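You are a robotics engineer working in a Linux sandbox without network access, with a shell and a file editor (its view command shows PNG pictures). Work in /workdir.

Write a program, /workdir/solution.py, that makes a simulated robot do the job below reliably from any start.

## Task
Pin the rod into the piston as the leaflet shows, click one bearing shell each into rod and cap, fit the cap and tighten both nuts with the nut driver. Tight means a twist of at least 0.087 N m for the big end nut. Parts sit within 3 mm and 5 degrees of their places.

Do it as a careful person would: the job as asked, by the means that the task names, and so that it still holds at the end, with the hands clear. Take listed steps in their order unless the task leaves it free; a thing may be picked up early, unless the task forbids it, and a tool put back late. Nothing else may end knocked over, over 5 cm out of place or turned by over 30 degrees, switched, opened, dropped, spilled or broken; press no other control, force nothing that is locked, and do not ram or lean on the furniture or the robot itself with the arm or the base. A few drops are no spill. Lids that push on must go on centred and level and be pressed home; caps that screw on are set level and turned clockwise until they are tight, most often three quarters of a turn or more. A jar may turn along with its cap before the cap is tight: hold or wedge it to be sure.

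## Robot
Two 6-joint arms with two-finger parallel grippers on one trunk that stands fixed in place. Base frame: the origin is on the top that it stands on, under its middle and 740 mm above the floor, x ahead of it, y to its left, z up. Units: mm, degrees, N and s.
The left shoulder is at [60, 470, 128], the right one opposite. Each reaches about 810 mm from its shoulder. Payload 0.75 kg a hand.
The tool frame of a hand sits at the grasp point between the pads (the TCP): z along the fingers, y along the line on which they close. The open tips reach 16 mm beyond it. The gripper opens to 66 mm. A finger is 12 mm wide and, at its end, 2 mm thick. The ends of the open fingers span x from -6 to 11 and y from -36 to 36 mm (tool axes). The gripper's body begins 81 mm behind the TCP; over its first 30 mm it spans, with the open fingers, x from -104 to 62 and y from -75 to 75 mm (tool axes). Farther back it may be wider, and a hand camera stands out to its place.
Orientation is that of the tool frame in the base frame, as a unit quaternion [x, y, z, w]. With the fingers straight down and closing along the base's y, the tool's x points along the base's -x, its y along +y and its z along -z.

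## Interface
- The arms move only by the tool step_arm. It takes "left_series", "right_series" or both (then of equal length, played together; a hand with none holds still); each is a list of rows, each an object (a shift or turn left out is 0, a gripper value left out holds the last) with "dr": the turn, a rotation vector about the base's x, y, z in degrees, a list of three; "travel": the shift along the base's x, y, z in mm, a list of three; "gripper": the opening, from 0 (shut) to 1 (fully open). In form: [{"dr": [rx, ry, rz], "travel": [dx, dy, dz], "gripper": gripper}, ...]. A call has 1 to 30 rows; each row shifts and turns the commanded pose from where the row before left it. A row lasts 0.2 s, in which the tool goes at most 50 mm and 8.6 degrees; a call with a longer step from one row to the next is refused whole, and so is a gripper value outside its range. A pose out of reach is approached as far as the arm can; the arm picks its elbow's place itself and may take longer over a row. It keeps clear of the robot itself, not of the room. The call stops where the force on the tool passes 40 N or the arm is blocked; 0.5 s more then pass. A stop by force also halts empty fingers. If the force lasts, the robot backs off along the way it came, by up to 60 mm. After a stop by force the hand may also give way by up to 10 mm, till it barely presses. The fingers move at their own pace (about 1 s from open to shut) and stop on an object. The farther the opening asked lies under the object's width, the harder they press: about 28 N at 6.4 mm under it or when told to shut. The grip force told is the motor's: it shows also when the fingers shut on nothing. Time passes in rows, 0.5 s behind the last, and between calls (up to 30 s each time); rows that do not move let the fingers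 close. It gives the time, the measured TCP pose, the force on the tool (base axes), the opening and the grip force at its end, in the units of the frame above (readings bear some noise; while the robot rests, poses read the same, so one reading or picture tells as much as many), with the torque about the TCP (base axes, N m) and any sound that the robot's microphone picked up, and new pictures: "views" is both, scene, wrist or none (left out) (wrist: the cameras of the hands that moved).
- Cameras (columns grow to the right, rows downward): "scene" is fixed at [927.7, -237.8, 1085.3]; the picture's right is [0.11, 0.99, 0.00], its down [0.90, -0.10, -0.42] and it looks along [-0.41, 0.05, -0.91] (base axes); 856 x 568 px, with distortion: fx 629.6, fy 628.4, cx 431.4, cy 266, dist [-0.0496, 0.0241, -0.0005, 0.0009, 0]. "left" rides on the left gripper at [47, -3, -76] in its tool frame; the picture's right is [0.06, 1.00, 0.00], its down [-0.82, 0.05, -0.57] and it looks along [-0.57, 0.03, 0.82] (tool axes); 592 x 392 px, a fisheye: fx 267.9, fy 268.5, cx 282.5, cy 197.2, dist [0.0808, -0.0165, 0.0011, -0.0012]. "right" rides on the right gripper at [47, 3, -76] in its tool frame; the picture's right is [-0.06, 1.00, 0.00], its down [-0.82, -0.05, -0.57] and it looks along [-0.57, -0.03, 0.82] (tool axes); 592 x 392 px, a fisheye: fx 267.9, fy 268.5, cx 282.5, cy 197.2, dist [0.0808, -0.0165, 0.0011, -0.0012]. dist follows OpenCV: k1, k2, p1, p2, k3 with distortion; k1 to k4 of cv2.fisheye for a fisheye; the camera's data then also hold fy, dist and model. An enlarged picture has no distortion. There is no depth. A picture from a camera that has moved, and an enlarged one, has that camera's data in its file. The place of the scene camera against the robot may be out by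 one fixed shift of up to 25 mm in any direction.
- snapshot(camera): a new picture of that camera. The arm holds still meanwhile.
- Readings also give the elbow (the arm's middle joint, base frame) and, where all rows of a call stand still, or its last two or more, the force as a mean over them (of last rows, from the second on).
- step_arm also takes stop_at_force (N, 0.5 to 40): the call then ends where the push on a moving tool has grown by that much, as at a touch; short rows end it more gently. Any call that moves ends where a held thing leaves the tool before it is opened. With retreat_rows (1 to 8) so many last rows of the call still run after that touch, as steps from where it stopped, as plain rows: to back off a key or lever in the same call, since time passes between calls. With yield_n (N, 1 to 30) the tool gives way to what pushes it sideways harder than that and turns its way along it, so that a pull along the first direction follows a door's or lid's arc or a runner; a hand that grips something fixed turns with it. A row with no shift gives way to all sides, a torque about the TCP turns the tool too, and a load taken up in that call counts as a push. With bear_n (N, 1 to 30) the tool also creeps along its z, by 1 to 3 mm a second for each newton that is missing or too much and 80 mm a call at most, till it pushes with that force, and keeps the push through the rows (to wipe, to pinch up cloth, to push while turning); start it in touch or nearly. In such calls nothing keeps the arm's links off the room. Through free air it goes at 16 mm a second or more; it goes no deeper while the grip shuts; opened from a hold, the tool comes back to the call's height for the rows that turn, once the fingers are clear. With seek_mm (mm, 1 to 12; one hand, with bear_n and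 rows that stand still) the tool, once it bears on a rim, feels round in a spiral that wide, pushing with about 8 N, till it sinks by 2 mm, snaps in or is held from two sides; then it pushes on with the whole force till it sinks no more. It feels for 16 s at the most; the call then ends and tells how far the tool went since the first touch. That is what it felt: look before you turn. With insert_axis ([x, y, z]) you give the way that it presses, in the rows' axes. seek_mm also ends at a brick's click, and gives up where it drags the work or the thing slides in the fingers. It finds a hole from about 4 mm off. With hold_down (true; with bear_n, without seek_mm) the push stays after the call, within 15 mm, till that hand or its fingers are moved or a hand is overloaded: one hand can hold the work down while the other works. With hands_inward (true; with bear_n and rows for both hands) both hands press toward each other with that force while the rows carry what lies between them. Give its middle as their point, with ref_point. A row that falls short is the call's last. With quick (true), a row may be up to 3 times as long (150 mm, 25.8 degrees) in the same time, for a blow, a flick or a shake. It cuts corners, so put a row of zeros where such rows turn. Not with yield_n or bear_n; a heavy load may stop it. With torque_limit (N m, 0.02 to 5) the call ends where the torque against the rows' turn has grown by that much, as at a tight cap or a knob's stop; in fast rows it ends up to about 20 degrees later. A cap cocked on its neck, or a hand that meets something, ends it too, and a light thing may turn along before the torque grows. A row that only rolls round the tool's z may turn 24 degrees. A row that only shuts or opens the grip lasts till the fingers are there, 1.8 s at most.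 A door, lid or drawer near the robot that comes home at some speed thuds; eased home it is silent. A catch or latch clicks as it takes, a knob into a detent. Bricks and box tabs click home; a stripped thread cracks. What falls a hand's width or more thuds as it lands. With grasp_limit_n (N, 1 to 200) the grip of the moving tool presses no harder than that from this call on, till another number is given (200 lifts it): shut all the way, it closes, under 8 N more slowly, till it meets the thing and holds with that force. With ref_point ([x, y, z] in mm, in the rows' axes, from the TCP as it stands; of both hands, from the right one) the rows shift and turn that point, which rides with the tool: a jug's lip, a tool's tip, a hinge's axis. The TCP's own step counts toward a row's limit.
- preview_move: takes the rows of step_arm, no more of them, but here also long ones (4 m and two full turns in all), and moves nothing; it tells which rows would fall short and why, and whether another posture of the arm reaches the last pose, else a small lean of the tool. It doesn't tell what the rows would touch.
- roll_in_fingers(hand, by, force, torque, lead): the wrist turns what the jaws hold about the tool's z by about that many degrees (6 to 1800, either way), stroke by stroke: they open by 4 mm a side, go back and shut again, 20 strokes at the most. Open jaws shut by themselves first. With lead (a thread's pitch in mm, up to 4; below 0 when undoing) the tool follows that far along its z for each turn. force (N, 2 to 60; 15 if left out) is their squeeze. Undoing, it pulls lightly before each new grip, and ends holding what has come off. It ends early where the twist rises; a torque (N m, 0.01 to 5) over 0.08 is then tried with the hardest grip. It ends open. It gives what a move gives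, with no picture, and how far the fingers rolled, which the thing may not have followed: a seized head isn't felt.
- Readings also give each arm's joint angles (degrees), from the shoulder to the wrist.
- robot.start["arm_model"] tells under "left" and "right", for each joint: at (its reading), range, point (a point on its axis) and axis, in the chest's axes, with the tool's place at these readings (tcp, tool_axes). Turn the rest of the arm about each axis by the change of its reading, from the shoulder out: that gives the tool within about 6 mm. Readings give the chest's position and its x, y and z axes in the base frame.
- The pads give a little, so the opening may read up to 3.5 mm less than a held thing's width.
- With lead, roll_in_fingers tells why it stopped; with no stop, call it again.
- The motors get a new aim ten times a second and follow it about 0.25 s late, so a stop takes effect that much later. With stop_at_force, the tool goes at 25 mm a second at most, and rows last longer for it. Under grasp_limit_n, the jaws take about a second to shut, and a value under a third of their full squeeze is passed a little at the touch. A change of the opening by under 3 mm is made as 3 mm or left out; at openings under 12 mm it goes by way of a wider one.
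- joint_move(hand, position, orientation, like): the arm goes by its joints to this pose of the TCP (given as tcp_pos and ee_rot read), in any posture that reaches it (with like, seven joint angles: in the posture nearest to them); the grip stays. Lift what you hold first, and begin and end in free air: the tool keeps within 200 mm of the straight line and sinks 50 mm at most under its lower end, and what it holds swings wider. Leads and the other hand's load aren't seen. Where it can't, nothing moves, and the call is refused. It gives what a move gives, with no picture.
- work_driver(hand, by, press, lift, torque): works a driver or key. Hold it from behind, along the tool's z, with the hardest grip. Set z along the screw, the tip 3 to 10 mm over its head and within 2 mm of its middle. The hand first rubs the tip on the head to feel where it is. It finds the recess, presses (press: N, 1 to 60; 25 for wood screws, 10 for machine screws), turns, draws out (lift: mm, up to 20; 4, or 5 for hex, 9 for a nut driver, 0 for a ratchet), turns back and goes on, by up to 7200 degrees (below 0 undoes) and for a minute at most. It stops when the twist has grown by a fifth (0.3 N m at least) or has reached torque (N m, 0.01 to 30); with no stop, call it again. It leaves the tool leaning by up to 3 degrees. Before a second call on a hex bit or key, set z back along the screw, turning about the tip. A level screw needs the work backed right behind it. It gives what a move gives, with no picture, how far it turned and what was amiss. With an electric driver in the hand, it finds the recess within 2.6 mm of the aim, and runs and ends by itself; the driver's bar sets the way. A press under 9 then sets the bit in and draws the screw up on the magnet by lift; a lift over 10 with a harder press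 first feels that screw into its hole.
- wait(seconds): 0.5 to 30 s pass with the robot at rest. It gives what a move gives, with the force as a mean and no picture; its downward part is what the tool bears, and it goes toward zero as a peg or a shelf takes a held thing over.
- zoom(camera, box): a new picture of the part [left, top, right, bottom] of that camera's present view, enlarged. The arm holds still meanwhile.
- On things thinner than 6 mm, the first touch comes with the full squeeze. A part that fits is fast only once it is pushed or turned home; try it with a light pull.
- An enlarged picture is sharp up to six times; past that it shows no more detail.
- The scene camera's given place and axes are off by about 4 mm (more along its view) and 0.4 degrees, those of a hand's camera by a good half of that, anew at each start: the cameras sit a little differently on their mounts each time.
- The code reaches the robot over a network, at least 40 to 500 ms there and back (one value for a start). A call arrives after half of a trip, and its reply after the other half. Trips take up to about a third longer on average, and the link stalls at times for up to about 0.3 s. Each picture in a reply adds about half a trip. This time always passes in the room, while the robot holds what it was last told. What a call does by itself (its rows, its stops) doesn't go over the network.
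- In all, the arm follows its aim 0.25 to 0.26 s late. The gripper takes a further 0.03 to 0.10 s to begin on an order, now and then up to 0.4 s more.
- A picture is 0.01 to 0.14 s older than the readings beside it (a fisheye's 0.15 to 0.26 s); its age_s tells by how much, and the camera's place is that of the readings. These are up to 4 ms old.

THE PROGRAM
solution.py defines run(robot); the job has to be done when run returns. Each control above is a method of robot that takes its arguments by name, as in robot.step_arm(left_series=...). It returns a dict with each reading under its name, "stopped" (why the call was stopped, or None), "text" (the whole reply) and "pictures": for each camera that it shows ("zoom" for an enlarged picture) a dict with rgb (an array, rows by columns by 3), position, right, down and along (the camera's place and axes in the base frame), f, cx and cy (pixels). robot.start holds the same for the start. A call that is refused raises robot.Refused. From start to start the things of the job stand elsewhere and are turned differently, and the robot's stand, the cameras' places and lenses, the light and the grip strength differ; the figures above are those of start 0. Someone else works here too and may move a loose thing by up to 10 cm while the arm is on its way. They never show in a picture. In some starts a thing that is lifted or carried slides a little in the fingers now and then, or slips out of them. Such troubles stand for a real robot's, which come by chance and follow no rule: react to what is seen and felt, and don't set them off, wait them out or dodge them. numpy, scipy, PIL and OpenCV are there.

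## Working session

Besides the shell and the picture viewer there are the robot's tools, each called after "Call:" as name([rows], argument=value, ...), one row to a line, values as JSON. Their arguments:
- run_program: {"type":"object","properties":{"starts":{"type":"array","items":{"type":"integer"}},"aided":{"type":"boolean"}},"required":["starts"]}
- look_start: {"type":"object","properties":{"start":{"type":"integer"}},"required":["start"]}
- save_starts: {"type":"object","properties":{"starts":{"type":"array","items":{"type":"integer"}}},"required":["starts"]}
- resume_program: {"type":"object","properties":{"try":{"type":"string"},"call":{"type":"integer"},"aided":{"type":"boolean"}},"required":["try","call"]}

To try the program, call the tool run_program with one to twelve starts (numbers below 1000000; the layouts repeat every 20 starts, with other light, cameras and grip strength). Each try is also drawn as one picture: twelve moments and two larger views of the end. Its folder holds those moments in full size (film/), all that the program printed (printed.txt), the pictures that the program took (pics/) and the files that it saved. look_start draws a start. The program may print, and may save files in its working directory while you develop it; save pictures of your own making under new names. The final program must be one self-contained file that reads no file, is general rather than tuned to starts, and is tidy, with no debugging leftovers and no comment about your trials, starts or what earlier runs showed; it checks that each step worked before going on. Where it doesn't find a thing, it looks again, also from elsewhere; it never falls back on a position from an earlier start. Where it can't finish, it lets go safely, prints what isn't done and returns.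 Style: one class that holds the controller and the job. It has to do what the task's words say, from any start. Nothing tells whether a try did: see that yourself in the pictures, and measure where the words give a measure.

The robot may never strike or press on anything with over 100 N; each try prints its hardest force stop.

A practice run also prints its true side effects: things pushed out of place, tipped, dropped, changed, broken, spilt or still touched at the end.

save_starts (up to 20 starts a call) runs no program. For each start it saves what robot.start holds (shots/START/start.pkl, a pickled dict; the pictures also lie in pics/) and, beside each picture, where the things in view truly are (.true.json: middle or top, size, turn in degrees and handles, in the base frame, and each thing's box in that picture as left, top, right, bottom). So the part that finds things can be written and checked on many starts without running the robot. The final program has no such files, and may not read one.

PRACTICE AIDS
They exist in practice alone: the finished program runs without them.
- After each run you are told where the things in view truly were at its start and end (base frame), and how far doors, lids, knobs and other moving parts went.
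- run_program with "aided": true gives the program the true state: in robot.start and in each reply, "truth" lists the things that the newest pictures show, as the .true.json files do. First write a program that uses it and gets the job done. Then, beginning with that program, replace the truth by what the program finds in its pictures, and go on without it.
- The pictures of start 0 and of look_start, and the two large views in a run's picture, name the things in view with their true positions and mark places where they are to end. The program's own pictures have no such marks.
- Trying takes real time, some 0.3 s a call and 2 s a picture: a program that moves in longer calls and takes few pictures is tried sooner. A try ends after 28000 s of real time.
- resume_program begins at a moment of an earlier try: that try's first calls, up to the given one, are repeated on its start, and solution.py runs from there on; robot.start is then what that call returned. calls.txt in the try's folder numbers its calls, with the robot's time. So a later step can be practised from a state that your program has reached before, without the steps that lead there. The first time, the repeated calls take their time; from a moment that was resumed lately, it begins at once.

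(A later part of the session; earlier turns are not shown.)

```bash
cd /workdir; sed -n 286,495p src/e_job.py
```

```text
            rows[self.slots[side + " base"]] = carried(arm.base)
        self.doubt += rows @ spread((shift, shift, 0), (0, 0, turn)) @ rows.T

    def rattle(self, name, place, doubt, kept):
        """Notes that a thing may have shifted within its play round a place, or that place turned by half a turn."""
        T = self.things[name].pose
        place = place @ spin(2, 180 * (T[:3, 0] @ place[:3, 0] < 0))
        self.things[name].pose = place @ pose(*kept * twist_of(inv(place) @ T).reshape(2, 3))
        self.forget(name, kept, doubt)

    # ------------------------------------------------------------ looking

    def find_board(self, view):
        """Searches the whole scene picture for the board."""
        camera, before = camera_pose(view.picture), self.things.get("scene camera")
        things = {name: self.things[name] for name in ("board", *HOMES) if name == "board" or not before}
        found = []
        for board, _ in search_plane(view.picture, camera, things["board"].shape, np.eye(4), np.arange(280, 700, 10),
                                     np.arange(-240, 241, 10), np.arange(-75, 76, 3), 3, 4):
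            things["scene camera"] = Record(pose=inv(board) @ camera, parent=None, shape=None)
            C = carried(things["scene camera"].pose)
            found.append(fit([view], things, ["scene camera"], C @ spread(12, (0.4, 0.4, 2)) @ C.T + spread(1, 0.3), set(things)))
        best = max(found, key=lambda result: result.score)
        if best.match["board"][0] < 0.4:
            raise Unfinished("the parts board is not to be seen")
        slide = flattened(best.poses["scene camera"] @ inv(before.pose if before else camera))
        for side, arm in self.arms.items():
            arm.base = slide @ arm.base
            self.things[side].pose = self.true_pose(side, arm.posture)
        if before:
            before.pose = slide @ before.pose
        else:
            self.put("scene camera", best.poses["scene camera"], 4 * best.covariance)

    def follow_board(self):
        """Learns from the scene camera how far the board has slid."""
        view = self.view("scene")
        self.jolt(5, 1)
        result = self.match([view], (), ("board",), 3)
        if result.share < 0.55:
            self.find_board(view)
            result = self.match([view], (), ("board",), 3)
        self.learn(result)
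        self.recognise([self.view("scene", box_points(np.array([(-90, 90, -170, 170, 0, 160)]), 999))], (), least=0.5)

    def find_leaflet(self, view):
        """Finds the leaflet, which stands where the elbows pass."""
        things = {name: self.things[name] for name in ("board", "scene camera")}
        found, C, shape = [], carried(LEAFLET_LEAN), self.models["leaflet"].shape
        for T, _ in search_plane(view.picture, self.where("scene camera"), shape, LEAFLET_LEAN, np.arange(-500, -180, 8),
                                 np.arange(-300, 301, 8), np.arange(-40, 41, 2), 2, 6):
            things["leaflet"] = Record(pose=T, parent=None, shape=shape)
            found.append(fit([view], things, ["leaflet"], C @ spread((6, 6, 0.5), (0.1, 0.1, 1.5)) @ C.T, {"leaflet"}))
        T = max(found, key=lambda result: result.score).poses["leaflet"]
        self.things["leaflet"] = Record(pose=inv(self.where("scene camera")) @ T, parent="scene camera", shape=shape)

    def nut_spots(self, view, known):
        """The places where a view shows brass, the clearest first, but not that of the known nuts."""
        camera = self.where(view.carrier)
        spots = [(score, place) for ground in (BOARD_TOP, 0) for score, place in brass_spots(view.picture, camera, ground + 5)
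                 if score > 0.3 and ground_at(place) == ground]
        taken, places = [self.where(name)[:3, 3] for name in known], []
        for _, place in sorted(spots, key=lambda spot: -spot[0]):
            if all(norm(np.cross(unit(place - camera[:3, 3]), other - place)) > 22 for other in taken + places):
                places.append(place - 5 * Z)
        return places

    def spot_nuts(self, view):
        """Notes roughly where the nuts lie that are not known yet."""
        missing = [name for name in NUTS if name not in self.things]
        for name, place in zip(missing, missing and self.nut_spots(view, set(NUTS) - set(missing))):
            self.put(name, pose(place), spread((3, 3, 0.1), (0.1, 0.1, 15)))

    def find_mount(self, side, picture):
        """Learns from the hand's own fingers where its camera sits."""
        camera = side + " camera"
        things = {side: Record(pose=np.eye(4), parent=None, shape=finger_lines(self.arms[side].gap)),
                  camera: self.things[camera]}
        slot = self.slots[camera]
        result = fit([Record(picture=picture, carrier=camera, mount=np.eye(4))], things, [camera],
                     self.doubt[slot, slot], {side}, tries=100)
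        if result.match[side][0] > 0.7:
            self.learn(result)
            self.unsettle(camera, spread(0.12, 0.02))

    def pause(self):
        """Lets the arms come to rest, since pictures are older than the readings."""
        self.take_in(self.robot.wait(seconds=0.5))

    def view(self, camera, points=None):
        """A new picture of a camera, enlarged on these points of the world."""
        lens = self.lenses[camera]
        if points is None:
            picture = self.robot.snapshot(camera=camera)["pictures"][camera]
            picture = straightened(picture) if camera == "scene" else picture
        else:
            size = np.array(lens["rgb"].shape[1::-1])
            pixels = project(lens, apply(inv(self.where(camera + " camera")), points)).clip(0, size)
            half = np.maximum(np.ptp(pixels, axis=0).max() / 2 + 6, size / 12 if camera == "scene" else 55)
            half = np.minimum(half, size / 2 if camera == "scene" else 170)
            middle = ((pixels.min(0) + pixels.max(0)) / 2).clip(half, size - half)
            box = np.r_[middle - half, middle + half].round().astype(int).tolist()
            picture = self.robot.zoom(camera=camera, box=box)["pictures"]["zoom"]
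        return Record(picture=picture, carrier=camera + " camera", mount=np.eye(4))

    def body(self, name):
        return bundled(box_points(self.models[name].boxes, 9), 0.0)

    def corners(self, name):
        return apply(self.where(name), box_points(self.models[name].boxes, 999))

    def match(self, views, names, marks, seeds):
        """Fits the named things, and the cameras to the marks; the share tells how well the worst of them shows."""
        seen = [*names, *(view.carrier for view in views)]
        free = list(dict.fromkeys(link for name in seen for link in lineage(self.things, name)))
        rows = np.concatenate([self.twist_rows(name) for name in free])
        prior, best = rows @ self.doubt @ rows.T, None
        for seed in range(seeds):
            result = fit(views, self.things, free, prior, {*names, *marks}, seed)
            best = result if best is None or result.score > best.score else best
            met = np.array([best.match.get(name, (0, 0)) for name in names or marks])
            best.share = met[:, 0].min() if names else met[:, 1].sum() / max(sum(met[:, 1] / met[:, 0].clip(0.01)), 1)
            if best.share > 0.75:
                break
        return best

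    def recognise(self, views, names, marks=("board",), least=0.6):
        """Learns from the views if the named things all show as they should; returns those that do not."""
        for name in set(map(self.root, names)):
            self.unsettle(name, spread(0.06, 0.06))
        result = self.match(views, names, marks, 6)
        if result.share > least:
            self.learn(result)
        return [name for name in names if result.match.get(name, (0, 0))[0] <= least]

    def rediscover(self, views, name, poses, doubt, parent=None, least=0.66):
        """Tries these poses for a thing, and takes the best if it shows as it should."""
        things, known, found = dict(self.things), self.doubt.copy(), []
        for T in poses:
            self.put(name, T, doubt(T), parent)
            found.append((self.match(views, [name], ("board",), 1), T))
        found = [(result, T) for result, T in found if result.share > least]
        if found:
            result, T = max(found, key=lambda pair: pair[0].share * np.sqrt(pair[0].match[name][1]))
            self.put(name, T, doubt(T), parent)
            self.learn(result)
            self.unsettle(name, doubt(T) / 4)
        else:
            self.things, self.doubt = things, known
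        return bool(found)

    def find_in_hand(self, name):
        """Looks for a thing that has slid or turned between the pads."""
        side, held = self.things[name].parent, self.things[name].pose
        view = self.view(side, apply(self.things[side].pose, box_points(np.array([(-45, 45, -35, 35, -15, 45)]), 99)))
        plane, slides = pose(PAD - 4 * Z, (90, 0, 0)), np.arange(-20, 21, 1.0)
        found = search_plane(view.picture, inv(plane) @ self.things[side + " camera"].pose, self.models[name].shape,
                             inv(plane) @ held, slides, slides, np.arange(-60, 61, 3), 2, 12,
                             [(self.things[side].shape, inv(plane))])
        return self.rediscover([view], name, [held] + [plane @ T for T, _ in found], lambda T: between_pads(T, 2), side)

    def look(self, cameras, names, points=None, marks=("board",), turns=()):
        """Takes enlarged pictures of the named things and learns where they are; tells whether they were there.

        The first of them may also have turned about its z by one of the turns.
        """
        self.pause()
        points = np.concatenate([self.corners(name) for name in names]) if points is None else points
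        views = [self.view(camera, points) for camera in cameras]
        self.find_turn(views, names, marks, turns)
        astray = self.recognise(views, names, marks)
        if not astray:
            return True
        self.follow_board()
        for name in set(map(self.root, astray)):
            if self.things[name].parent in SIDES:
                self.find_in_hand(name)
            else:
                self.unsettle(name, spread(1.2, 1.5))
        self.find_turn(views, names, marks, turns)
        return not self.recognise(views, names, marks)

    def find_turn(self, views, names, marks, turns):
        """Gives the first of the named things that one of the turns about its z which suits the views best."""
        thing, scores = self.things[names[0]], {}
        T = thing.pose
        for turn in turns:
            thing.pose = T @ spin(2, turn)
            scores[turn] = self.match(views, names, marks, 1).score
        thing.pose = T @ spin(2, max(scores, key=scores.get, default=0))

    def search(self, view, name, place, reach):
        """Looks in a view for a part that rests on the board or the table within reach of a place."""
        camera, shape, step = self.where(view.carrier), self.models[name].shape, reach / 22
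        xs, ys = place[:2, None] + np.arange(-22, 23) * step
        tolerance = int(np.clip(round(0.5 * step * view.picture["f"] / norm(camera[:3, 3] - place)), 1, 6))
        found = []
        for ground in {ground_at((x, y)) for x in xs[::11] for y in ys[::11]}:
            for rest, period in RESTS[name.split()[0]]:
                size = np.linalg.norm(apply(rest, shape.points)[:, :2], axis=1).max()
                yaws = np.arange(0, period, np.clip(np.degrees(step / size), 3, 10))
                found += [(score, T) for T, score in search_plane(view.picture, camera, shape, pose(ground * Z) @ rest,
                                                                  xs, ys, yaws, tolerance, 4) if ground_at(T[:3, 3]) == ground]

        def doubt(T):
            C = carried(pose(turn=turn_of(T)))
            return C @ spread((step + 0.7, step + 0.7, 0.2), (0.3, 0.3, 5)) @ C.T

        return self.rediscover([view], name, [T for _, T in sorted(found, key=lambda pair: -pair[0])[:8]], doubt, least=0.7)
```

```bash
cd /workdir; cat src/f_steps.py
```

```text
    # ------------------------------------------------------------ taking and handing on

    def grip_costs(self, side, name, grip, places, way):
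        """How awkward each grip is with the thing at each of the places, and shifted along its way from there."""
        poses = (np.array(places)[:, None] @ grip.poses).reshape(-1, 4, 4)
        cost = np.tile(grip.costs, len(places))
        for T, gap, want, weight in ((poses, grip.gap, 3, 1), (backed(poses, 40), grip.gap, 7, 0.6),
                                     *((pose(shift) @ poses, grip.width, 5, 0.6) for shift in way)):
            near = cost < 60
            cost[near] += weight * self.strain(side, T[near], round(gap), [name], want)
            cost[~near] += 20
        return cost.reshape(len(places), -1)

    def grasp(self, side, name, grip, T):
        """Comes up to a thing, looks at it and shuts the fingers on it; T is the tool's pose in the thing's frame."""
        self.travel(side, backed(self.where(name) @ T, 40), gap=grip.gap)
        self.arms[side].grip = grip
        self.expect(name, self.look([side], [name]) or self.look([side, "scene"], [name]))
        self.move(side, backed(self.where(name) @ T, 16))
        self.look([side], [name])
        goal = self.where(name) @ T
        if grip.gap - grip.width < 10:
            self.settle(side, backed(goal, 11), goal[:3, 2], 0.8)
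            self.move(side, backed(goal, 6))
        self.settle(side, goal, goal[:3, 2], 0.8)
        if abs(self.fingers(side, 0) - grip.width + 1.5) > 2.8:
            self.unsettle(name, spread(1.5, 2))
            raise Unfinished(f"the fingers missed the {name}")
        pads = pose(PAD - grip.depth * Z)
        slip = twist_of(inv(goal @ pads) @ self.things[side].pose @ pads) * [1, 0, 1, 0.5, 1, 0]
        held = inv(T @ pads @ pose(*slip.reshape(2, 3)) @ inv(pads))
        self.put(name, held, between_pads(held), side)
        self.reweigh(side)

    def expect(self, name, seen):
        """Breaks a step off if a thing was not seen where it should be."""
        if not seen:
            self.miss_thing(name, "is not where it should be")

    def reweigh(self, side):
        """Notes that the arm will sag differently now that it has taken or left a thing."""
        arm = self.arms[side]
        arm.friction_doubt = arm.friction_doubt + FRICTION_DOUBT

    def loosened(self, name):
        """Notes that a held thing may have shifted between the pads."""
        self.unsettle(name, between_pads(self.things[name].pose))

    def let_go(self, name, doubt, place=None, parent=None):
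        """Lets go of a thing, which stays where it is or settles at a place on its new parent."""
        side = self.holder(name)
        if place is None:
            place = inv(self.where(parent)) @ self.where(name)
        self.put(name, place, doubt, parent)
        self.draw_back(side)

    def draw_back(self, side):
        """Opens the fingers and backs away along them."""
        self.bear(side)
        self.fingers(side, self.arms[side].grip.gap)
        self.reweigh(side)
        self.move(side, backed(self.things[side].pose, 35))
        self.arms[side].grip = None

    def tool_for(self, name, T):
        """The pose of the tool that brings a held thing to this pose."""
        return T @ inv(self.where(name)) @ self.things[self.holder(name)].pose

    def hand_over(self, name, grip, costs):
        """Passes a thing in the air to the other hand, which takes it by a grip that costs little."""
        giver, dice, lean = self.holder(name), np.random.default_rng(0), self.handling[name].lean
        taker, held = OTHER[giver], inv(self.things[name].pose)
        costs = costs + clash(self.arms[giver].grip, held[None], grip, grip.poses)[0]
        places = spin(2, dice.uniform(0, 360, 8000)) @ spin(1, dice.uniform(0, lean, 8000)) @ spin(2, dice.uniform(0, 360, 8000))
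        places[:, :3, 3] = dice.uniform((330, -120, 260), (520, 120, 430), (8000, 3))
        places = self.arms[giver].base @ places
        places = places[joint_room(self.posture(giver, places @ held)) > 5]
        choices = []
        for k in np.argsort(costs)[:30]:
            if choices and costs[k] + 2 > min(choice[0] for choice in choices):
                break
            ends = [(giver, places @ held), (taker, places @ grip.poses[k]), (taker, backed(places @ grip.poses[k], 40))]
            postures = np.array([self.posture(side, T) for side, T in ends])
            cost = short_of(joint_room(postures), 25, 10).sum(0) + self.effort(giver, ends[0][1], self.arms[giver].posture)
            good = np.argsort(cost)[:40]
            cost = costs[k] + cost[good] + sum(self.strain(side, T[good], 66, [name]) for side, T in ends)
            choices += [(c + self.crowding(taker, *postures[:, n]), k, places[n]) for c, n in sorted(zip(cost, good))[:10]]
        _, k, place = min(choices, key=lambda choice: choice[0])
        self.travel(giver, place @ held, margin=25)
        self.bear(giver)
        self.grasp(taker, name, grip, grip.poses[k])
        self.draw_back(giver)
        self.park(giver)
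        self.expect(name, self.look([taker], [name]) or self.look([taker, "scene"], [name]))

    def crowding(self, side, others, *postures):
        """How near an arm in these postures comes to the other arm in its posture, the two hands apart."""
        arm, boxes = self.arms[side], self.arm_boxes(OTHER[side], others)
        room = np.minimum(arm_clearance(side, np.array(postures) + arm.offsets, arm.base, obstacles(boxes), 40),
                          clearance(self.true_pose(side, np.array(postures)), hand_body(66), obstacles(boxes[:2]), 40))
        return short_of(room, 40, 10).sum()

    def free_spots(self, name, rest):
        """Poses in which a held thing could be put down on the board, and how awkward each is."""
        side, dice = self.holder(name), np.random.default_rng(0)
        held = only(self.arms[side].grip, inv(self.things[name].pose)[None], [0.0])
        spots = spin(2, dice.uniform(0, 360, 40000)) @ rest
        spots[:, :3, 3] += dice.uniform((-130, -300, BOARD_TOP), (70, 300, BOARD_TOP), (len(spots), 3))
        spots = spots[joint_room(self.posture(side, spots @ held.poses[0])) > 6]
        body = bundled(box_points(self.models[name].boxes, 18), 0.0)
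        cost = short_of(clearance(spots, body, self.surroundings(side, (OTHER[side], "ground")), 20), 20, 4)
        spots, cost = spots[cost < 8][:1500], cost[cost < 8][:1500]
        cost += self.grip_costs(side, name, held, spots, [25 * Z])[:, 0]
        cost += self.effort(side, spots @ held.poses[0], self.arms[side].posture)
        good = np.argsort(cost)[:500]
        return spots[good], cost[good]

    def put_down(self, name, spot, rest):
        """Lowers a held thing onto the board and lets go of it."""
        side = self.holder(name)
        self.travel(side, self.tool_for(name, pose(25 * Z) @ spot))
        self.look([side], [name])
        for height in (7, -1):
            self.advance(name, pose(height * Z) @ spot, -Z)
        C = carried(pose(turn=turn_of(spot)))
        place = flattened(self.where(name) @ inv(rest)) @ pose(BOARD_TOP * Z) @ rest
        self.let_go(name, C @ spread((1, 1, 0.3), (0.3, 0.3, 2)) @ C.T, place)

    def stand(self, name, rest, aims):
        """Puts a held thing on the board where it is easy to take again by the grip of one of the aims."""
        spots, cost = self.free_spots(name, rest)
        retaking = []
        for aim in aims:
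            costs = aim.costs + grounded(aim.grip, rest)
            few = np.argsort(costs)[:8]
            grip = only(aim.grip, aim.grip.poses[few], aim.costs[few])
            retaking.append(self.grip_costs(aim.side, name, grip, spots, [25 * Z]) + (aim.side != self.holder(name))
                            + self.effort(aim.side, spots[:, None] @ grip.poses, aim.postures[few]))
        cost += np.concatenate(retaking, 1).min(1)
        self.check(len(cost) and cost.min() < 90, f"there is no place to stand the {name}")
        self.put_down(name, spots[cost.argmin()], rest)

    def lift(self, name, way):
        """Lifts a thing that the fingers have just taken by these shifts, and sees how they hold it."""
        side = self.holder(name)
        start = self.things[side].pose
        self.move(side, pose(5 * unit(way[0])) @ start, 0 * Z)
        for shift in way:
            self.glide(side, pose(shift) @ start, 14)
        self.loosened(name)
        self.expect(name, self.look([side], [name]) or self.look([side, "scene"], [name]))

    def effort(self, side, poses, postures):
        """How far an arm has to go from poses to postures, as a cost; a wrist that must swing round counts the most."""
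        moves = self.posture(side, poses.reshape(-1, 4, 4)).reshape(*poses.shape[:-2], 6) - postures
        return np.linalg.norm(moves * LEVERS, axis=-1) / 500 + short_of(150, np.abs(moves).max(-1), 30)

    def endings(self, name, kinds, places, before):
        """Aims: for each hand and kind of grip, what it costs at least to bring a thing to one of the places, and how."""
        out = []
        for side, grip in kinds:
            costs = self.grip_costs(side, name, grip, places, before)
            best = costs.argmin(0)
            out.append(Record(side=side, grip=grip, costs=costs.min(0), best=best,
                              postures=self.posture(side, np.array(places)[best] @ grip.poses)))
        return out

    def regrips(self, name, side, grip, aims):
        """The ways from a hand's grip to the grips of the aims, by a rest on the board or from hand to hand."""
        rests = self.handling[name].rests
        for rest in rests:
            retaking = min((aim.costs + grounded(aim.grip, rest)).min() for aim in aims)
            yield Record(costs=grounded(grip, rest) + retaking + 12, go=functools.partial(self.stand, name, rest, aims))
        for aim in aims:
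            few = np.argsort(aim.costs)[:40]
            few = few[aim.costs[few] < LIMIT]
            if not rests and aim.side != side and len(few):
                yield Record(costs=(aim.costs[few] + clash(grip, grip.poses, aim.grip, aim.grip.poses[few])).min(1) + 7,
                             go=functools.partial(self.hand_over, name, aim.grip, aim.costs))

    def relayed(self, name, aims):
        """Aims that are one change of grip away from the given ones."""
        out = []
        for side, grip in itertools.product(SIDES, self.handling[name].relays):
            ways = [way.costs for way in self.regrips(name, side, grip, aims)]
            if ways:
                out.append(Record(side=side, grip=grip, costs=grip.costs + np.min(ways, 0),
                                  postures=np.tile(PARKING[side], (len(grip.poses), 1))))
        return out

    def choose(self, name, lift, places, before):
        """The easiest way to get a thing to one of the places: which hand takes it how, and what comes next.

        The shifts of lift lead it off its place, those of before off the new one.
        """
        how, holder, here = self.handling[name], self.holder(name), self.where(name)
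        aims = self.endings(name, itertools.product(SIDES, how.finals), places, before)
        if holder:
            relays = [(holder, only(self.arms[holder].grip, inv(self.things[name].pose)[None], np.zeros(1)))]
            direct = self.endings(name, relays * relays[0][1].final, places, before)
        else:
            relays, direct = itertools.product(SIDES, how.relays), aims

        def taking(side, grip):
            return np.zeros(1) if holder else self.grip_costs(side, name, grip, [here], lift)[0]

        plans = [Record(side=aim.side, grip=aim.grip, go=None, best=aim.best, costs=aim.costs + taking(aim.side, aim.grip)
                        + self.effort(aim.side, here @ aim.grip.poses, aim.postures)) for aim in direct]
        starts = []
        for side, grip in relays:
            costs = taking(side, grip)
            few = np.argsort(costs)[:40]
            few = few[costs[few] < LIMIT]
            starts += [(side, only(grip, grip.poses[few], costs[few]))] * bool(len(few))
        for depth, enough in enumerate((7, 22)):
            if starts and not any(plan.costs.min() < enough for plan in plans):
                aims = self.relayed(name, aims) if depth else aims
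                plans += [Record(side=side, grip=grip, go=way.go, costs=grip.costs + way.costs)
                          for side, grip in starts for way in self.regrips(name, side, grip, aims) if aims]
        plan = min(plans, key=lambda plan: plan.costs.min(), default=None)
        return plan if plan and plan.costs.min() < LIMIT else None

    def fetch(self, name, lift, places, before):
        """Gets a thing into a hand that can bring it to one of the places; returns the hand and the place's number."""
        for _ in range(7):
            if name in self.lost:
                self.locate(name)
            if self.on_ground(name):
                lift = [25 * Z]
            plan = self.choose(name, lift, places, before)
            if plan is None:
                self.check(self.on_ground(name), f"no hand can bring the {name} to its place")
                self.drag(name)
                continue
            k = plan.costs.argmin()
            self.park(OTHER[plan.side])
            if not self.holder(name):
                self.grasp(plan.side, name, plan.grip, plan.grip.poses[k])
                self.lift(name, lift)
            if plan.go is None:
                return plan.side, plan.best[k]
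            plan.go()
        raise Unfinished(f"the {name} does not come to lie right in a hand")

    def on_ground(self, name):
        """Whether a part lies on the bare board or table."""
        corners = self.corners(name)
        middle = corners.mean(0)
        at_home = name in HOMES and norm(self.where(name)[:3, 3] - HOMES[name]) < 8
        return not self.holder(name) and not at_home and corners[:, 2].min() < ground_at(middle) + 6

    def drag(self, name):
        """Draws a part that no hand can take to a better place, with the corner of a fingertip pressed on its top."""
        here, dice = self.where(name), np.random.default_rng(0)
        boxes = np.array([apply(here, box_points([box], 999)) for box in self.models[name].boxes])
        highest = boxes[boxes[:, :, 2].max(1).round().argmax()]
        top = np.r_[highest[:, :2].mean(0), highest[:, 2].max()]
        shifts = dice.normal(0, 60, (400, 3)) * [1, 1, 0]
        shifts = shifts[[ground_at(top + shift) == ground_at(top) and (np.abs(top + shift + 20 * X) < [185, 375, 99]).all()
                         for shift in shifts]]
        ways = np.array([[pose(share * shift) for share in np.linspace(0, 1, 13)[1:]] for shift in shifts])
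        room = clearance(ways @ pose(2 * Z) @ here, self.body(name), self.surroundings("left", ["right", name]), 2)
        ways = ways[room.reshape(len(ways), -1).min(1) > 1][:90]
        places = (ways[:, -1:] @ pose(top) @ spin(2, (0, 30)) @ pose(-top) @ here).reshape(-1, 4, 4)
        taking = [self.grip_costs(side, name, only(grip, grip.poses[few], grip.costs[few]), places, []).min(1)
                  for side in SIDES for grip in self.handling[name].relays
                  for few in [np.nonzero(grounded(grip, pose(-ground_at(top) * Z) @ here) < 3)[0][::3]] if len(few)]
        self.check(taking and len(ways), f"no hand can take the {name}")
        gain = np.min(taking, 0).reshape(-1, 2).mean(1) + np.linalg.norm(ways[:, -1, :3, 3], axis=1) / 25
        ways, gain = ways[np.argsort(gain)[:20]], np.sort(gain)[:20]
        choices = []
        for side, gap in itertools.product(SIDES, (0, 66)):
            poses = corner_poses(top, gap, dice, 30000)
            poses = poses[joint_room(self.posture(side, poses)) > 1][:2500]
            cost = self.strain(side, poses, gap, [name])
            poses, cost = poses[np.argsort(cost)[:20]], np.sort(cost)[:20]
            along = np.concatenate([ways[:, 2::3], np.tile(pose(15 * Z), (len(ways), 1, 1, 1))], 1)[:, :, None] @ poses
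            cost = gain[:, None] + cost + self.strain(side, along.reshape(-1, 4, 4), gap, [name]).reshape(along.shape[:3]).max(1)
            choices += [(cost[i, j], side, gap, ways[i, -1], poses[j]) for i, j in np.ndindex(cost.shape)]
        cost, side, gap, slide, T = min(choices, key=lambda choice: choice[0], default=[np.inf] * 5)
        self.check(cost < 2 * LIMIT, f"no hand can reach the {name}")
        self.park(OTHER[side])
        self.travel(side, pose(15 * Z) @ T, gap=gap)
        self.look([side], [name])
        T = pose(self.where(name)[:3, 3] - here[:3, 3]) @ T
        self.settle(side, pose(2.5 * Z) @ T, -Z, 0.8)
        self.move(side, pose(-2.5 * Z) @ T, 0 * Z)
        self.glide(side, slide @ pose(-2.5 * Z) @ T, 8, 0 * Z)
        self.put(name, pose((self.things[side].pose - T)[:3, 3] * [1, 1, 0]) @ self.where(name), spread(3, 5))
        self.move(side, pose(20 * Z) @ self.things[side].pose, 0 * Z)
        self.lost.add(name)

    def locate(self, name):
        """Finds a part that is not where it was, or whose place is known only roughly."""
        if self.holder(name):
            found = self.find_in_hand(name)
        elif name in NUTS:
            found = any(self.inspect(name, place) for place in self.nut_places(name))
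        else:
            found = self.look(["scene"], [name])
        if not found:
            raise Unfinished(f"the {name} is not to be found")
        self.lost.discard(name)

    def inspect(self, name, place):
        """Looks for a small part from close by."""
        side = self.look_over(place, 80)
        box = box_points(np.array([(-30, 30, -30, 30, 0, 15)]), 999)
        return side and self.search(self.view(side, place + box), name, place, 16)

    def nut_places(self, name):
        """The places where a nut may be: where it was, and then wherever brass shows in ever more views."""
        others = [other for other in NUTS if other != name and other in self.things]
        if name in self.things:
            place = self.where(name)[:3, 3]
            yield np.r_[place[:2], ground_at(place)]
        for side in SIDES:
            self.park(side)
        yield from self.nut_spots(self.view("scene"), others)[:3]
        for y, x in itertools.product((-90, 90, -260, 260), (-130, 90)):
            side = self.look_over(np.array([x, y, BOARD_TOP]), 190)
            yield from self.nut_spots(self.view(side), others)[:2] if side else ()

    def bring(self, name, T, way, points, tolerance=0.5):
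        """Settles a held thing at a pose, so that these points of it lie true across the way."""
        return self.settle(self.holder(name), self.tool_for(name, T), way, tolerance, apply(self.things[name].pose, points))

    def advance(self, name, T, way, force=0):
        """Moves a held thing straight on to a pose; returns how far it stayed behind along the way."""
        self.move(self.holder(name), self.tool_for(name, T), force * way)
        return (T - self.where(name))[:3, 3] @ way

    def feed(self, name, places, way, forces):
        """Moves a held thing on through these poses, pushing harder where it sticks; tells whether it came through."""
        forces = list(forces)
        for T in places:
            while self.advance(name, T, way, forces[0]) > 1.9:
                del forces[0]
                if not forces:
                    return False
        return True

    def handier(self, costs, poses):
        """The hand and the pose that cost least, given the costs of the poses for each hand; parks the other hand."""
        side = min(SIDES, key=lambda side: costs[side].min() + 2 * (norm(self.arms[side].posture - PARKING[side]) < 5))
        self.park(OTHER[side])
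        return side, poses[costs[side].argmin()]

    def point_at(self, name, point, tilts):
        """Brings the shut fingertips of the handier arm over a point of a thing; returns the arm and its pose on the thing."""
        poses = pokes(apply(self.where(name), point), -Z, tilts, range(0, 360, 15)).poses
        side, T = self.handier({side: self.strain(side, pose(4 * Z) @ poses, 0, want=4)
                                + self.strain(side, pose(25 * Z) @ poses, 0, want=12) for side in SIDES}, poses)
        self.travel(side, pose(25 * Z) @ T, gap=0)
        return side, inv(self.where(name)) @ T
```

```bash
cd /workdir; cat src/g_leaflet.py
```

```text
    # ------------------------------------------------------------ the steps of the leaflet

    def check(self, holds, complaint):
        if not holds:
            raise Unfinished(complaint)

    def turn_piston(self):
        """Turns the piston round in its fixture, so that the open end of its bore faces the robot."""
        seat, way = HALVES[1], [20 * Z, 56 * Z - 54 * X]
        side, _ = self.fetch("piston", way, [seat], way)
        self.travel(side, self.tool_for("piston", pose(way[1]) @ seat))
        self.look([side], ["piston"])
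        self.glide(side, self.tool_for("piston", pose(24 * Z) @ seat))
        for _ in range(5):
            self.look([side, "scene"], ["piston"])
            self.bring("piston", pose(16.5 * Z) @ seat, -Z, [(0, 20, 15), (0, -20, 15)], 0.5)
            if all(self.advance("piston", pose(height * Z) @ seat, -Z) < 2.5 for height in (11, 5, -1)):
                break
            self.advance("piston", pose(22 * Z) @ seat, Z)
            self.loosened("piston")
        else:
            raise Unfinished("the piston does not go into its fixture")
        self.let_go("piston", spread((0.6, 0.6, 0.4), (0.4, 0.4, 2)), seat)
        self.expect("piston", self.look([side, "scene"], ["piston"]))
        shift, turn = self.offset("piston", seat)
        self.check(norm(shift) < 2.5 and norm(turn) < 4, "the piston does not sit in its fixture")

    def rod_seat(self):
        """Where the rod belongs: its small end at the piston's bore and its big end between the fixture's posts."""
        bore = apply(self.where("piston"), PIN_HEIGHT * Z)
        up = unit((PIN_HEIGHT + ROD_LENGTH) * Z - bore)
        across = unit(np.cross(up, 2 * X - self.where("piston")[:3, 0]))
        return frame(bore + ROD_LENGTH * up, np.cross(across, up), across, up)

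    def rod_offset(self):
        """How far the rod's small end lies from the middle of the piston's bore, in the piston's axes."""
        return apply(inv(self.where("piston")) @ self.where("rod"), -ROD_LENGTH * Z) - PIN_HEIGHT * Z

    def set_rod(self):
        """Stands the rod in the piston, its small end between the bosses."""
        small_end = [(0, 8, -133), (0, -8, -133)]
        side, k = self.fetch("rod", [42 * Z], self.rod_seat() @ HALVES, [42 * Z])

        def above(height):
            return pose(height * Z) @ self.rod_seat() @ HALVES[k]

        self.travel(side, self.tool_for("rod", above(44)))
        for _ in range(5):
            self.look([side, "scene"], ["rod", "piston"])
            self.bring("rod", above(35), -Z, small_end)
            if all(self.advance("rod", above(height), -Z) < 2.5 for height in (27, 19, 12, 5)):
                break
            self.advance("rod", above(40), Z)
            self.loosened("rod")
        else:
            raise Unfinished("the rod does not go into the piston")
        for attempt in range(5):
            self.look([side], ["rod", "piston"])
            self.bring("rod", above(2), -Z, small_end, 0.4)
            self.advance("rod", above(-1.5), -Z)
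            self.bear(side)
            self.look([side], ["rod", "piston"])
            if abs(self.rod_offset()[1]) < 0.6 or attempt == 4:
                break
            self.advance("rod", above(5), Z)
        self.let_go("rod", spread(0.5, 0.4))
        self.expect("rod", self.look([side, "scene"], ["rod", "piston"]))
        self.check(norm(self.rod_offset()[1:]) < 1.8, "the rod's small end is off the piston's bore")

    def insert_pin(self):
        """Slides the pin through the near boss and the rod."""
        rolls, before = pose(PIN_HEIGHT * Z) @ spin(0, range(0, 360, 5)), [-46 * X, 10 * Z - 52 * X]
        side, k = self.fetch("pin", [25 * Z], self.where("piston") @ pose(15 * X) @ rolls, before)

        def out_by(distance):
            return self.where("piston") @ pose(distance * X) @ rolls[k]

        self.travel(side, self.tool_for("pin", pose(before[1]) @ out_by(15)))
        for _ in range(6):
            self.look([side, "scene"], ["pin", "piston", "rod"])
            self.move(side, self.tool_for("pin", out_by(62)))
            self.look([side], ["pin", "piston"])
            self.bring("pin", out_by(58.5), X, [-28 * X])
            if self.feed("pin", [out_by(d) for d in (56, 53.5, 50)], X, (0, 1, 3)):
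                if self.feed("pin", [out_by(d) for d in (45, 41, 37, 33, 27, 21, 15)], X, (0, 2, 4, 6, 8)):
                    break
            self.glide(side, self.tool_for("pin", out_by(64)), 6)
            self.loosened("pin")
            self.jolt(0.5, 0.1)
        else:
            raise Unfinished("the pin does not go into its bore")
        out = self.offset("pin", out_by(0))[0, 0]
        self.let_go("pin", spread((3, 0.1, 0.1), 0.1), pose(out * X) @ rolls[k], "piston")

    def push_pin(self):
        """Pushes the pin home with the shut fingertips."""
        tips = pokes((27, 0, PIN_HEIGHT - 1), -X, range(34, 56, 4), range(160, 201, 10))
        side, T = self.handier({side: self.grip_costs(side, "piston", tips, [self.where("piston")], [-24 * X])[0]
                                for side in SIDES}, tips.poses)
        self.fingers(side, 0)
        self.travel(side, self.where("piston") @ pose((self.things["pin"].pose[0, 3] + 10) * X) @ T)
        for attempt in range(5):
            seen = self.look([side], ["pin", "piston"])
            out = self.things["pin"].pose[0, 3]
            if attempt and seen and out < 1.4:
                return
            self.settle(side, self.where("piston") @ pose((max(out, 0) + 2) * X) @ T, X, 0.8)
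            out = self.shove(side, self.where("piston") @ T, X, 3, 11)
            self.bear(side)
            self.move(side, self.where("piston") @ pose((out + 13) * X) @ T)
            self.put("pin", pose((out + 0.7, 0, PIN_HEIGHT)), spread((2, 0.1, 0.1), 0.1), "piston")
            self.unsettle("piston", spread((0.5, 0.5, 0.05), (0.1, 0.1, 1)))
            self.jolt(0.5, 0.1)
        raise Unfinished("the pin does not go home")

    def rattle_rod(self, kept):
        """Notes that the pinned rod, and the cap on it, may have shifted in their play; kept is what is still known."""
        self.rattle("rod", pose(SPLIT_FACE * Z), spread((0.9, 0.9, 0.15), (0.4, 0.4, 0.8)), kept)
        if self.things["cap"].parent == "rod":
            self.rattle("cap", pose(0.2 * Z) @ spin(0, 180), spread((0.25, 0.25, 0.3), (0.4, 0.2, 0.3)), kept)

    def fit_shell(self, name, host):
        """Clicks a bearing shell into the rod or the cap."""
        if host == "rod":
            self.rattle_rod(0.3)
        if self.things[name].parent != host or not self.lies_in(name, 2.5, 7):
            self.lay_shell(name, host)
            self.check(self.lies_in(name, 2.5, 7), f"the {name} lies askew in the {host}")
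        clicked = self.press_shell(name, host)
        self.check(self.lies_in(name, 2.5, 4.5) if clicked else self.lies_in(name, 0.5, 2),
                   f"the {name} does not click into the {host}")
        self.rattle(name, np.eye(4), spread(0.15, 0.3), 0.3)

    def lies_in(self, name, shift, turn):
        """Whether a shell lies so near its place in its bore."""
        offsets = np.array([self.offset(name, self.where(self.things[name].parent) @ T) for T in HALVES])
        return (np.linalg.norm(offsets, axis=2) < [shift, turn]).all(1).any()

    def lay_shell(self, name, host):
        side, k = self.fetch(name, [25 * Z], self.where(host) @ pose(9 * Z) @ HALVES, [33 * Z])

        def above(height):
            return self.where(host) @ pose(height * Z) @ HALVES[k]

        self.travel(side, self.tool_for(name, above(42)))
        self.look([side, "scene"], [name, host])
        self.glide(side, self.tool_for(name, above(22)))
        self.expect(name, self.look([side], [name, host]) or self.look([side, "scene"], [name]))
        self.bring(name, above(14), -Z, [(0, 20, -10), (0, -20, -10)])
        self.advance(name, above(9), -Z)
        self.let_go(name, spread((1, 0.2, 0.5), (4, 1, 1)), pose(0.6 * Z) @ HALVES[k], host)
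        self.expect(name, self.look([side, "scene"], [name, host]))

    def press_shell(self, name, host):
        """Presses a shell down into its bore, harder and harder; tells whether it clicked."""
        side, T = self.point_at(host, (0, 0, -SHELL_BORE), range(15, 61, 5))
        self.look([side], [host])
        self.settle(side, pose(3 * Z) @ self.where(host) @ T, -Z, 0.8)
        clicks = self.clicks
        for force in (0, 8, 14, 19, 24, 29):
            if self.move(side, pose(-1 * Z) @ self.where(host) @ T, -force * Z)["stopped"] or self.clicks > clicks:
                break
        self.bear(side)
        self.move(side, pose(20 * Z) @ self.where(host) @ T)
        self.unsettle(name, spread(0.6, 1.5))
        self.unsettle(host, spread((0.5, 0.5, 0.1), 0.3))
        self.jolt(0.5, 0.1)
        self.expect(name, self.look([side, "scene"], [name, host]))
        return self.clicks > clicks

    def fit_cap(self):
        """Turns the cap over and lowers it over the studs."""
        seats, holes = spin(0, 180) @ HALVES, [(0, STUD_Y, 0), (0, -STUD_Y, 0)]
        on_studs = self.things["cap"].parent == "rod"
        side, k = self.fetch("cap", [(40 if on_studs else 30) * Z], self.where("rod") @ pose(5 * Z) @ seats, [35 * Z])

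        def above(height):
            return self.where("rod") @ pose(height * Z) @ seats[k]

        def height():
            return apply(inv(self.where("rod")) @ self.where("cap"), holes)[:, 2].max()

        self.travel(side, self.tool_for("cap", above(STUD_TOP + 18)))
        for _ in range(6):
            self.rattle_rod(0.7)
            self.look([side, "scene"], ["cap", "rod"])
            self.move(side, self.tool_for("cap", above(STUD_TOP + 8)))
            self.look([side], ["cap", "rod"])
            self.bring("cap", above(STUD_TOP + 2), -Z, holes, 0.45)
            self.advance("cap", above(STUD_TOP - 5), -Z)
            self.loosened("cap")
            if self.look([side, "scene"], ["cap", "rod"]) and height() < STUD_TOP - 2.5:
                break
            self.advance("cap", above(STUD_TOP + 8), Z)
            self.loosened("cap")
        else:
            raise Unfinished("the cap does not go over the studs")
        self.feed("cap", [above(height) for height in (20, 14, 8, 1)], -Z, (0, 2, 4))
        self.let_go("cap", spread((0.3, 0.3, 2), (1, 0.5, 0.5)), seats[k], "rod")
        self.expect("cap", self.look([side, "scene"], ["cap", "rod"]))
        self.check(height() < 2.5, "the cap does not sit on the rod")

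    def stud(self, end, height=0):
        """The frame on the stud at the rod's end towards y (end 1) or away from it (-1), so far above the split face."""
        T = self.where("rod")
        return T @ spin(2, 180 * (T[0, 0] < 0)) @ pose((0, end * STUD_Y, height))

    def height(self, name):
        """How far above the rod's split face a thing is."""
        return self.offset(name, self.where("rod"))[0, 2]

    def on_stud(self, name, end, height, doubt):
        """Notes that a thing stands upright on a stud, turned as it is."""
        yaw = flattened(inv(self.stud(end)) @ self.where(name))[:3, :3]
        self.put(name, inv(self.where("rod")) @ self.stud(end, height) @ frame(0 * Z, *yaw.T), doubt, "rod")

    def look_at_stud(self, cameras, end, names, kept=0.7, turns=()):
        """Looks at the named things on or over a stud."""
        self.rattle_rod(kept)
        box = box_points(np.array([(-20, 20, -22, 22, -5, 125 if "driver" in names else 46)]), 999)
        return self.look(cameras, [*names, "cap"], apply(self.stud(end) @ pose(-8 * end * Y), box), ("board", "rod"), turns)

    def start_nut(self, name, end):
        """Sets a nut on a stud and gives it its first part of a turn with the fingers."""
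        if name in self.things and self.things[name].parent == "rod":
            side = self.look_over(self.stud(end, STUD_TOP)[:3, 3], 70)
            if self.look_at_stud([side, "scene"] if side else ["scene"], end, [name], 0, (0, -20, 20)):
                return
        if name not in self.things or not self.holder(name):
            self.lost.add(name)
        side, _ = self.fetch(name, [20 * Z], self.stud(end, STUD_TOP) @ spin(2, range(0, 60, 10)), [15 * Z])
        _, T, angle = self.widest_arc([side], self.stud(end, STUD_TOP), [inv(self.things[name].pose)], 18, ["rod"])
        yaw = flattened(T @ self.things[name].pose)[:3, :3]

        def above(height):
            return self.stud(end, STUD_TOP + height) @ frame(0 * Z, *yaw.T) @ spin(2, -0.15 * angle)

        self.travel(side, self.tool_for(name, above(14)))
        self.look_at_stud([side], end, [name])
        for _ in range(6):
            self.move(side, self.tool_for(name, above(6)))
            self.expect(name, self.look_at_stud([side, "scene"], end, [name]))
            self.bring(name, above(2.5), -Z, [(0, 0, 0)], 0.45)
            self.advance(name, above(-2), -Z)
            self.loosened(name)
            seen = self.look_at_stud([side, "scene"], end, [name])
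            shift = self.offset(name, above(0))[0]
            if seen and shift[2] < -0.3 and norm(shift[:2]) < 1.5:
                break
        else:
            raise Unfinished(f"the {name} does not take to its stud")
        T = inv(self.stud(end)) @ self.tool_for(name, above(-1.5))
        self.play(side, self.commands(side, self.orbit(side, self.stud(end), T, 0.8 * angle, 4.5)))
        self.on_stud(name, end, STUD_TOP - 1.2, spread((0.1, 0.1, 0.4), (0.2, 0.2, 5)))
        self.draw_back(side)
        self.expect(name, self.look_at_stud([side, "scene"], end, [name], 0.3, (0, -20, 20)))

    def fetch_driver(self, places):
        """Takes the driver out of its holder or off a nut."""
        on_nut = self.things["driver"].parent == "rod"
        return self.fetch("driver", [(18 if on_nut else 38) * Z], places, [15 * Z])

    def seat_driver(self, name, end):
        """Stands the driver on a nut."""
        sockets = spin(2, 30) @ SIXTHS
        side, k = self.fetch_driver(self.where(name) @ sockets)

        def above(height):
            return self.where(name) @ pose((NUT_HEIGHT + height) * Z) @ sockets[k]

        def sinks(depth):
            self.advance("driver", above(-depth), -Z)
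            self.loosened("driver")
            seen = self.look_at_stud([side, "scene"], end, ["driver"])
            return seen and self.offset("driver", above(-depth))[0, 2] < 2.6

        self.travel(side, self.tool_for("driver", above(13)))
        self.look_at_stud([side, "scene"], end, ["driver"], 0.3)
        for _ in range(8):
            self.move(side, self.tool_for("driver", above(5)))
            self.unsettle(name, spread((0.05, 0.05, 0.1), (0, 0, 4)))
            self.look_at_stud([side, "scene"], end, [name, "driver"], 0.7, (0, -20, 20))
            self.bring("driver", above(1.8), -Z, [(0, 0, 0)], 0.35)
            if sinks(4.5) and sinks(SOCKET_DEPTH + 1):
                break
        else:
            self.move(side, self.tool_for("driver", above(13)))
            raise Unfinished(f"the driver does not go onto the {name}")
        self.on_stud("driver", end, self.height(name) + NUT_HEIGHT - SOCKET_DEPTH, spread((0.15, 0.15, 0.4), (0.3, 0.3, 3)))
        self.draw_back(side)

    def tighten(self, name, end):
        """Turns the driver on a nut, stroke by stroke, till the nut sits on the cap and the handle slips in the fingers.

        The squeeze of the fingers sets the twist at which it slips.
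        """
        if "driver" in self.lost or self.holder("driver") or norm(self.offset("driver", self.stud(end))[0, :2]) > 5:
            self.seat_driver(name, end)
        tools = hand_poses((0, 0, 55), range(50, 71, 5), 0, 0, 9)
        side, T, arc = self.widest_arc(SIDES, self.stud(end, CAP_BOSS + 4), tools, 44, ["driver"])
        self.park(OTHER[side])

        def centre():
            return self.stud(end, self.height("driver"))

        def turn(angle, count):
            """Makes so many strokes; returns by how much the driver stayed behind them, up to a sixth of a turn."""
            for _ in range(count):
                self.expect("driver", self.stroke(side, centre(), T, angle, TWIST_GRIP, 44) > 24)
                self.things["driver"].pose = self.things["driver"].pose @ screwed(angle)
            expected = self.where("driver")
            self.on_stud("driver", end, self.height("driver"), spread((0.15, 0.15, 0.15 + 0.05 * count), (0.3, 0.3, 7)))
            self.jolt(0.6, 0.1)
            self.expect("driver", self.look_at_stud([side, "scene"], end, ["driver"], 0.5, (0, 20, 40) * bool(count)))
            return (self.offset("driver", expected)[1, 2] + 10) % 60 - 10

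        self.travel(side, backed(centre() @ T, 35), gap=44)
        self.arms[side].grip = self.handling["driver"].finals[0]
        turn(0, 0)
        self.glide(side, centre() @ T)
        stalls = 0
        for _ in range(30):
            left = (self.height("driver") + SOCKET_DEPTH - NUT_HEIGHT - CAP_BOSS) / PITCH * 360
            if left > arc + 90 and not stalls:
                stalls = int(turn(arc, int(np.clip((left - 90) / arc, 1, 4))) > 20)
            else:
                stalls = stalls + 1 if turn(min(arc, 40), 1) > min(arc, 40) / 2 else 0
            if stalls == 2:
                break
        self.draw_back(side)
        self.check(stalls == 2 and left < 500, f"the {name} does not get tight")
        self.put(name, self.things["driver"].pose @ pose((SOCKET_DEPTH - NUT_HEIGHT) * Z, 30 * Z), spread(0.15, (0.2, 0.2, 4)), "rod")

    def stow_driver(self):
        """Puts the driver back into its holder."""
        seats = pose(HOMES["driver"]) @ spin(2, range(0, 360, 15))
        side, k = self.fetch_driver(pose(5 * Z) @ seats)

        def above(height):
            return pose(height * Z) @ seats[k]

        self.travel(side, self.tool_for("driver", above(HOLDER_DEPTH + 14)))
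        for _ in range(5):
            self.look([side, "scene"], ["driver"])
            self.move(side, self.tool_for("driver", above(HOLDER_DEPTH + 6)))
            self.look([side], ["driver"])
            self.bring("driver", above(HOLDER_DEPTH + 2), -Z, [(0, 0, 0)])
            if all(self.advance("driver", above(height), -Z) < 2.6 for height in (25, 17, 9, 1)):
                break
            self.glide(side, self.tool_for("driver", above(HOLDER_DEPTH + 8)))
            self.loosened("driver")
        else:
            raise Unfinished("the driver does not go into its holder")
        self.let_go("driver", HOME_DOUBTS["driver"], seats[k])
        self.expect("driver", self.look([side, "scene"], ["driver"]))

    # ------------------------------------------------------------ the whole job

    def prepare(self):
        """Finds the board, the leaflet and the nuts, and learns how the arms and their cameras are off."""
        view = self.view("scene")
        self.find_board(view)
        self.find_leaflet(view)
        self.spot_nuts(view)
        for side in SIDES:
            self.find_mount(side, self.robot.start["pictures"][side])
            self.park(side)
        for side in SIDES:
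            self.calibrate(side)

    def steps(self):
        """What has to be done, in the leaflet's order."""
        yield "finding the parts", self.prepare
        yield "turning the piston's open side to the robot", self.turn_piston
        yield "setting the rod into the piston", self.set_rod
        yield "putting the pin in", self.insert_pin
        yield "pushing the pin home", self.push_pin
        yield "clicking a shell into the rod", functools.partial(self.fit_shell, "shell 2", "rod")
        yield "clicking a shell into the cap", functools.partial(self.fit_shell, "shell 1", "cap")
        yield "fitting the cap", self.fit_cap
        nuts = sorted(NUTS, key=lambda name: -self.where(name)[1, 3] if name in self.things else 0)
        for step, text in ((self.start_nut, "starting"), (self.tighten, "tightening")):
            for name, end in zip(nuts, (1, -1)):
                yield f"{text} the {name}", functools.partial(step, name, end)
        yield "putting the driver back", self.stow_driver

    def recover(self):
        """Frees the hands after a mishap, and sees whether the board or the leaflet has moved."""
        for side, arm in self.arms.items():
            self.bear(side)
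            if arm.grip and not self.load(side):
                self.draw_back(side)
        if "leaflet" in self.things:
            for side in SIDES:
                if not self.load(side):
                    self.park(side)
            self.follow_board()
            self.find_leaflet(self.view("scene"))

    def withdraw(self):
        """Puts down what the hands still hold, and takes them clear."""
        for side in SIDES:
            name = self.load(side)
            if name:
                upright = pose(turn=turn_of(self.where(name)))
                upright[2, 3] = -apply(upright, box_points(self.models[name].boxes, 999))[:, 2].min()
                self.put_down(name, self.free_spots(name, upright)[0][0], upright)
            self.park(side)

    def attempt(self, step, tries):
        """Does a step, and again after a mishap; returns what went wrong in the end, or None."""
        trouble = None
        for _ in range(tries):
            try:
                if trouble:
                    self.recover()
                return step()
            except (Unfinished, self.robot.Refused) as error:
                trouble = str(error) or "a call was refused"
                print(f"Trouble: {trouble}.")
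        return trouble

    def run(self):
        steps = self.steps()
        for text, step in steps:
            if self.attempt(step, 4):
                print("Not done:", ", ".join([text] + [text for text, _ in steps]) + ".")
                break
        else:
            print("The rod is pinned into the piston, both shells and the cap are in, and both nuts are tight.")
        if self.attempt(self.withdraw, 2):
            print("The hands could not be taken clear.")


def run(robot):
    PistonJob(robot).run()
```

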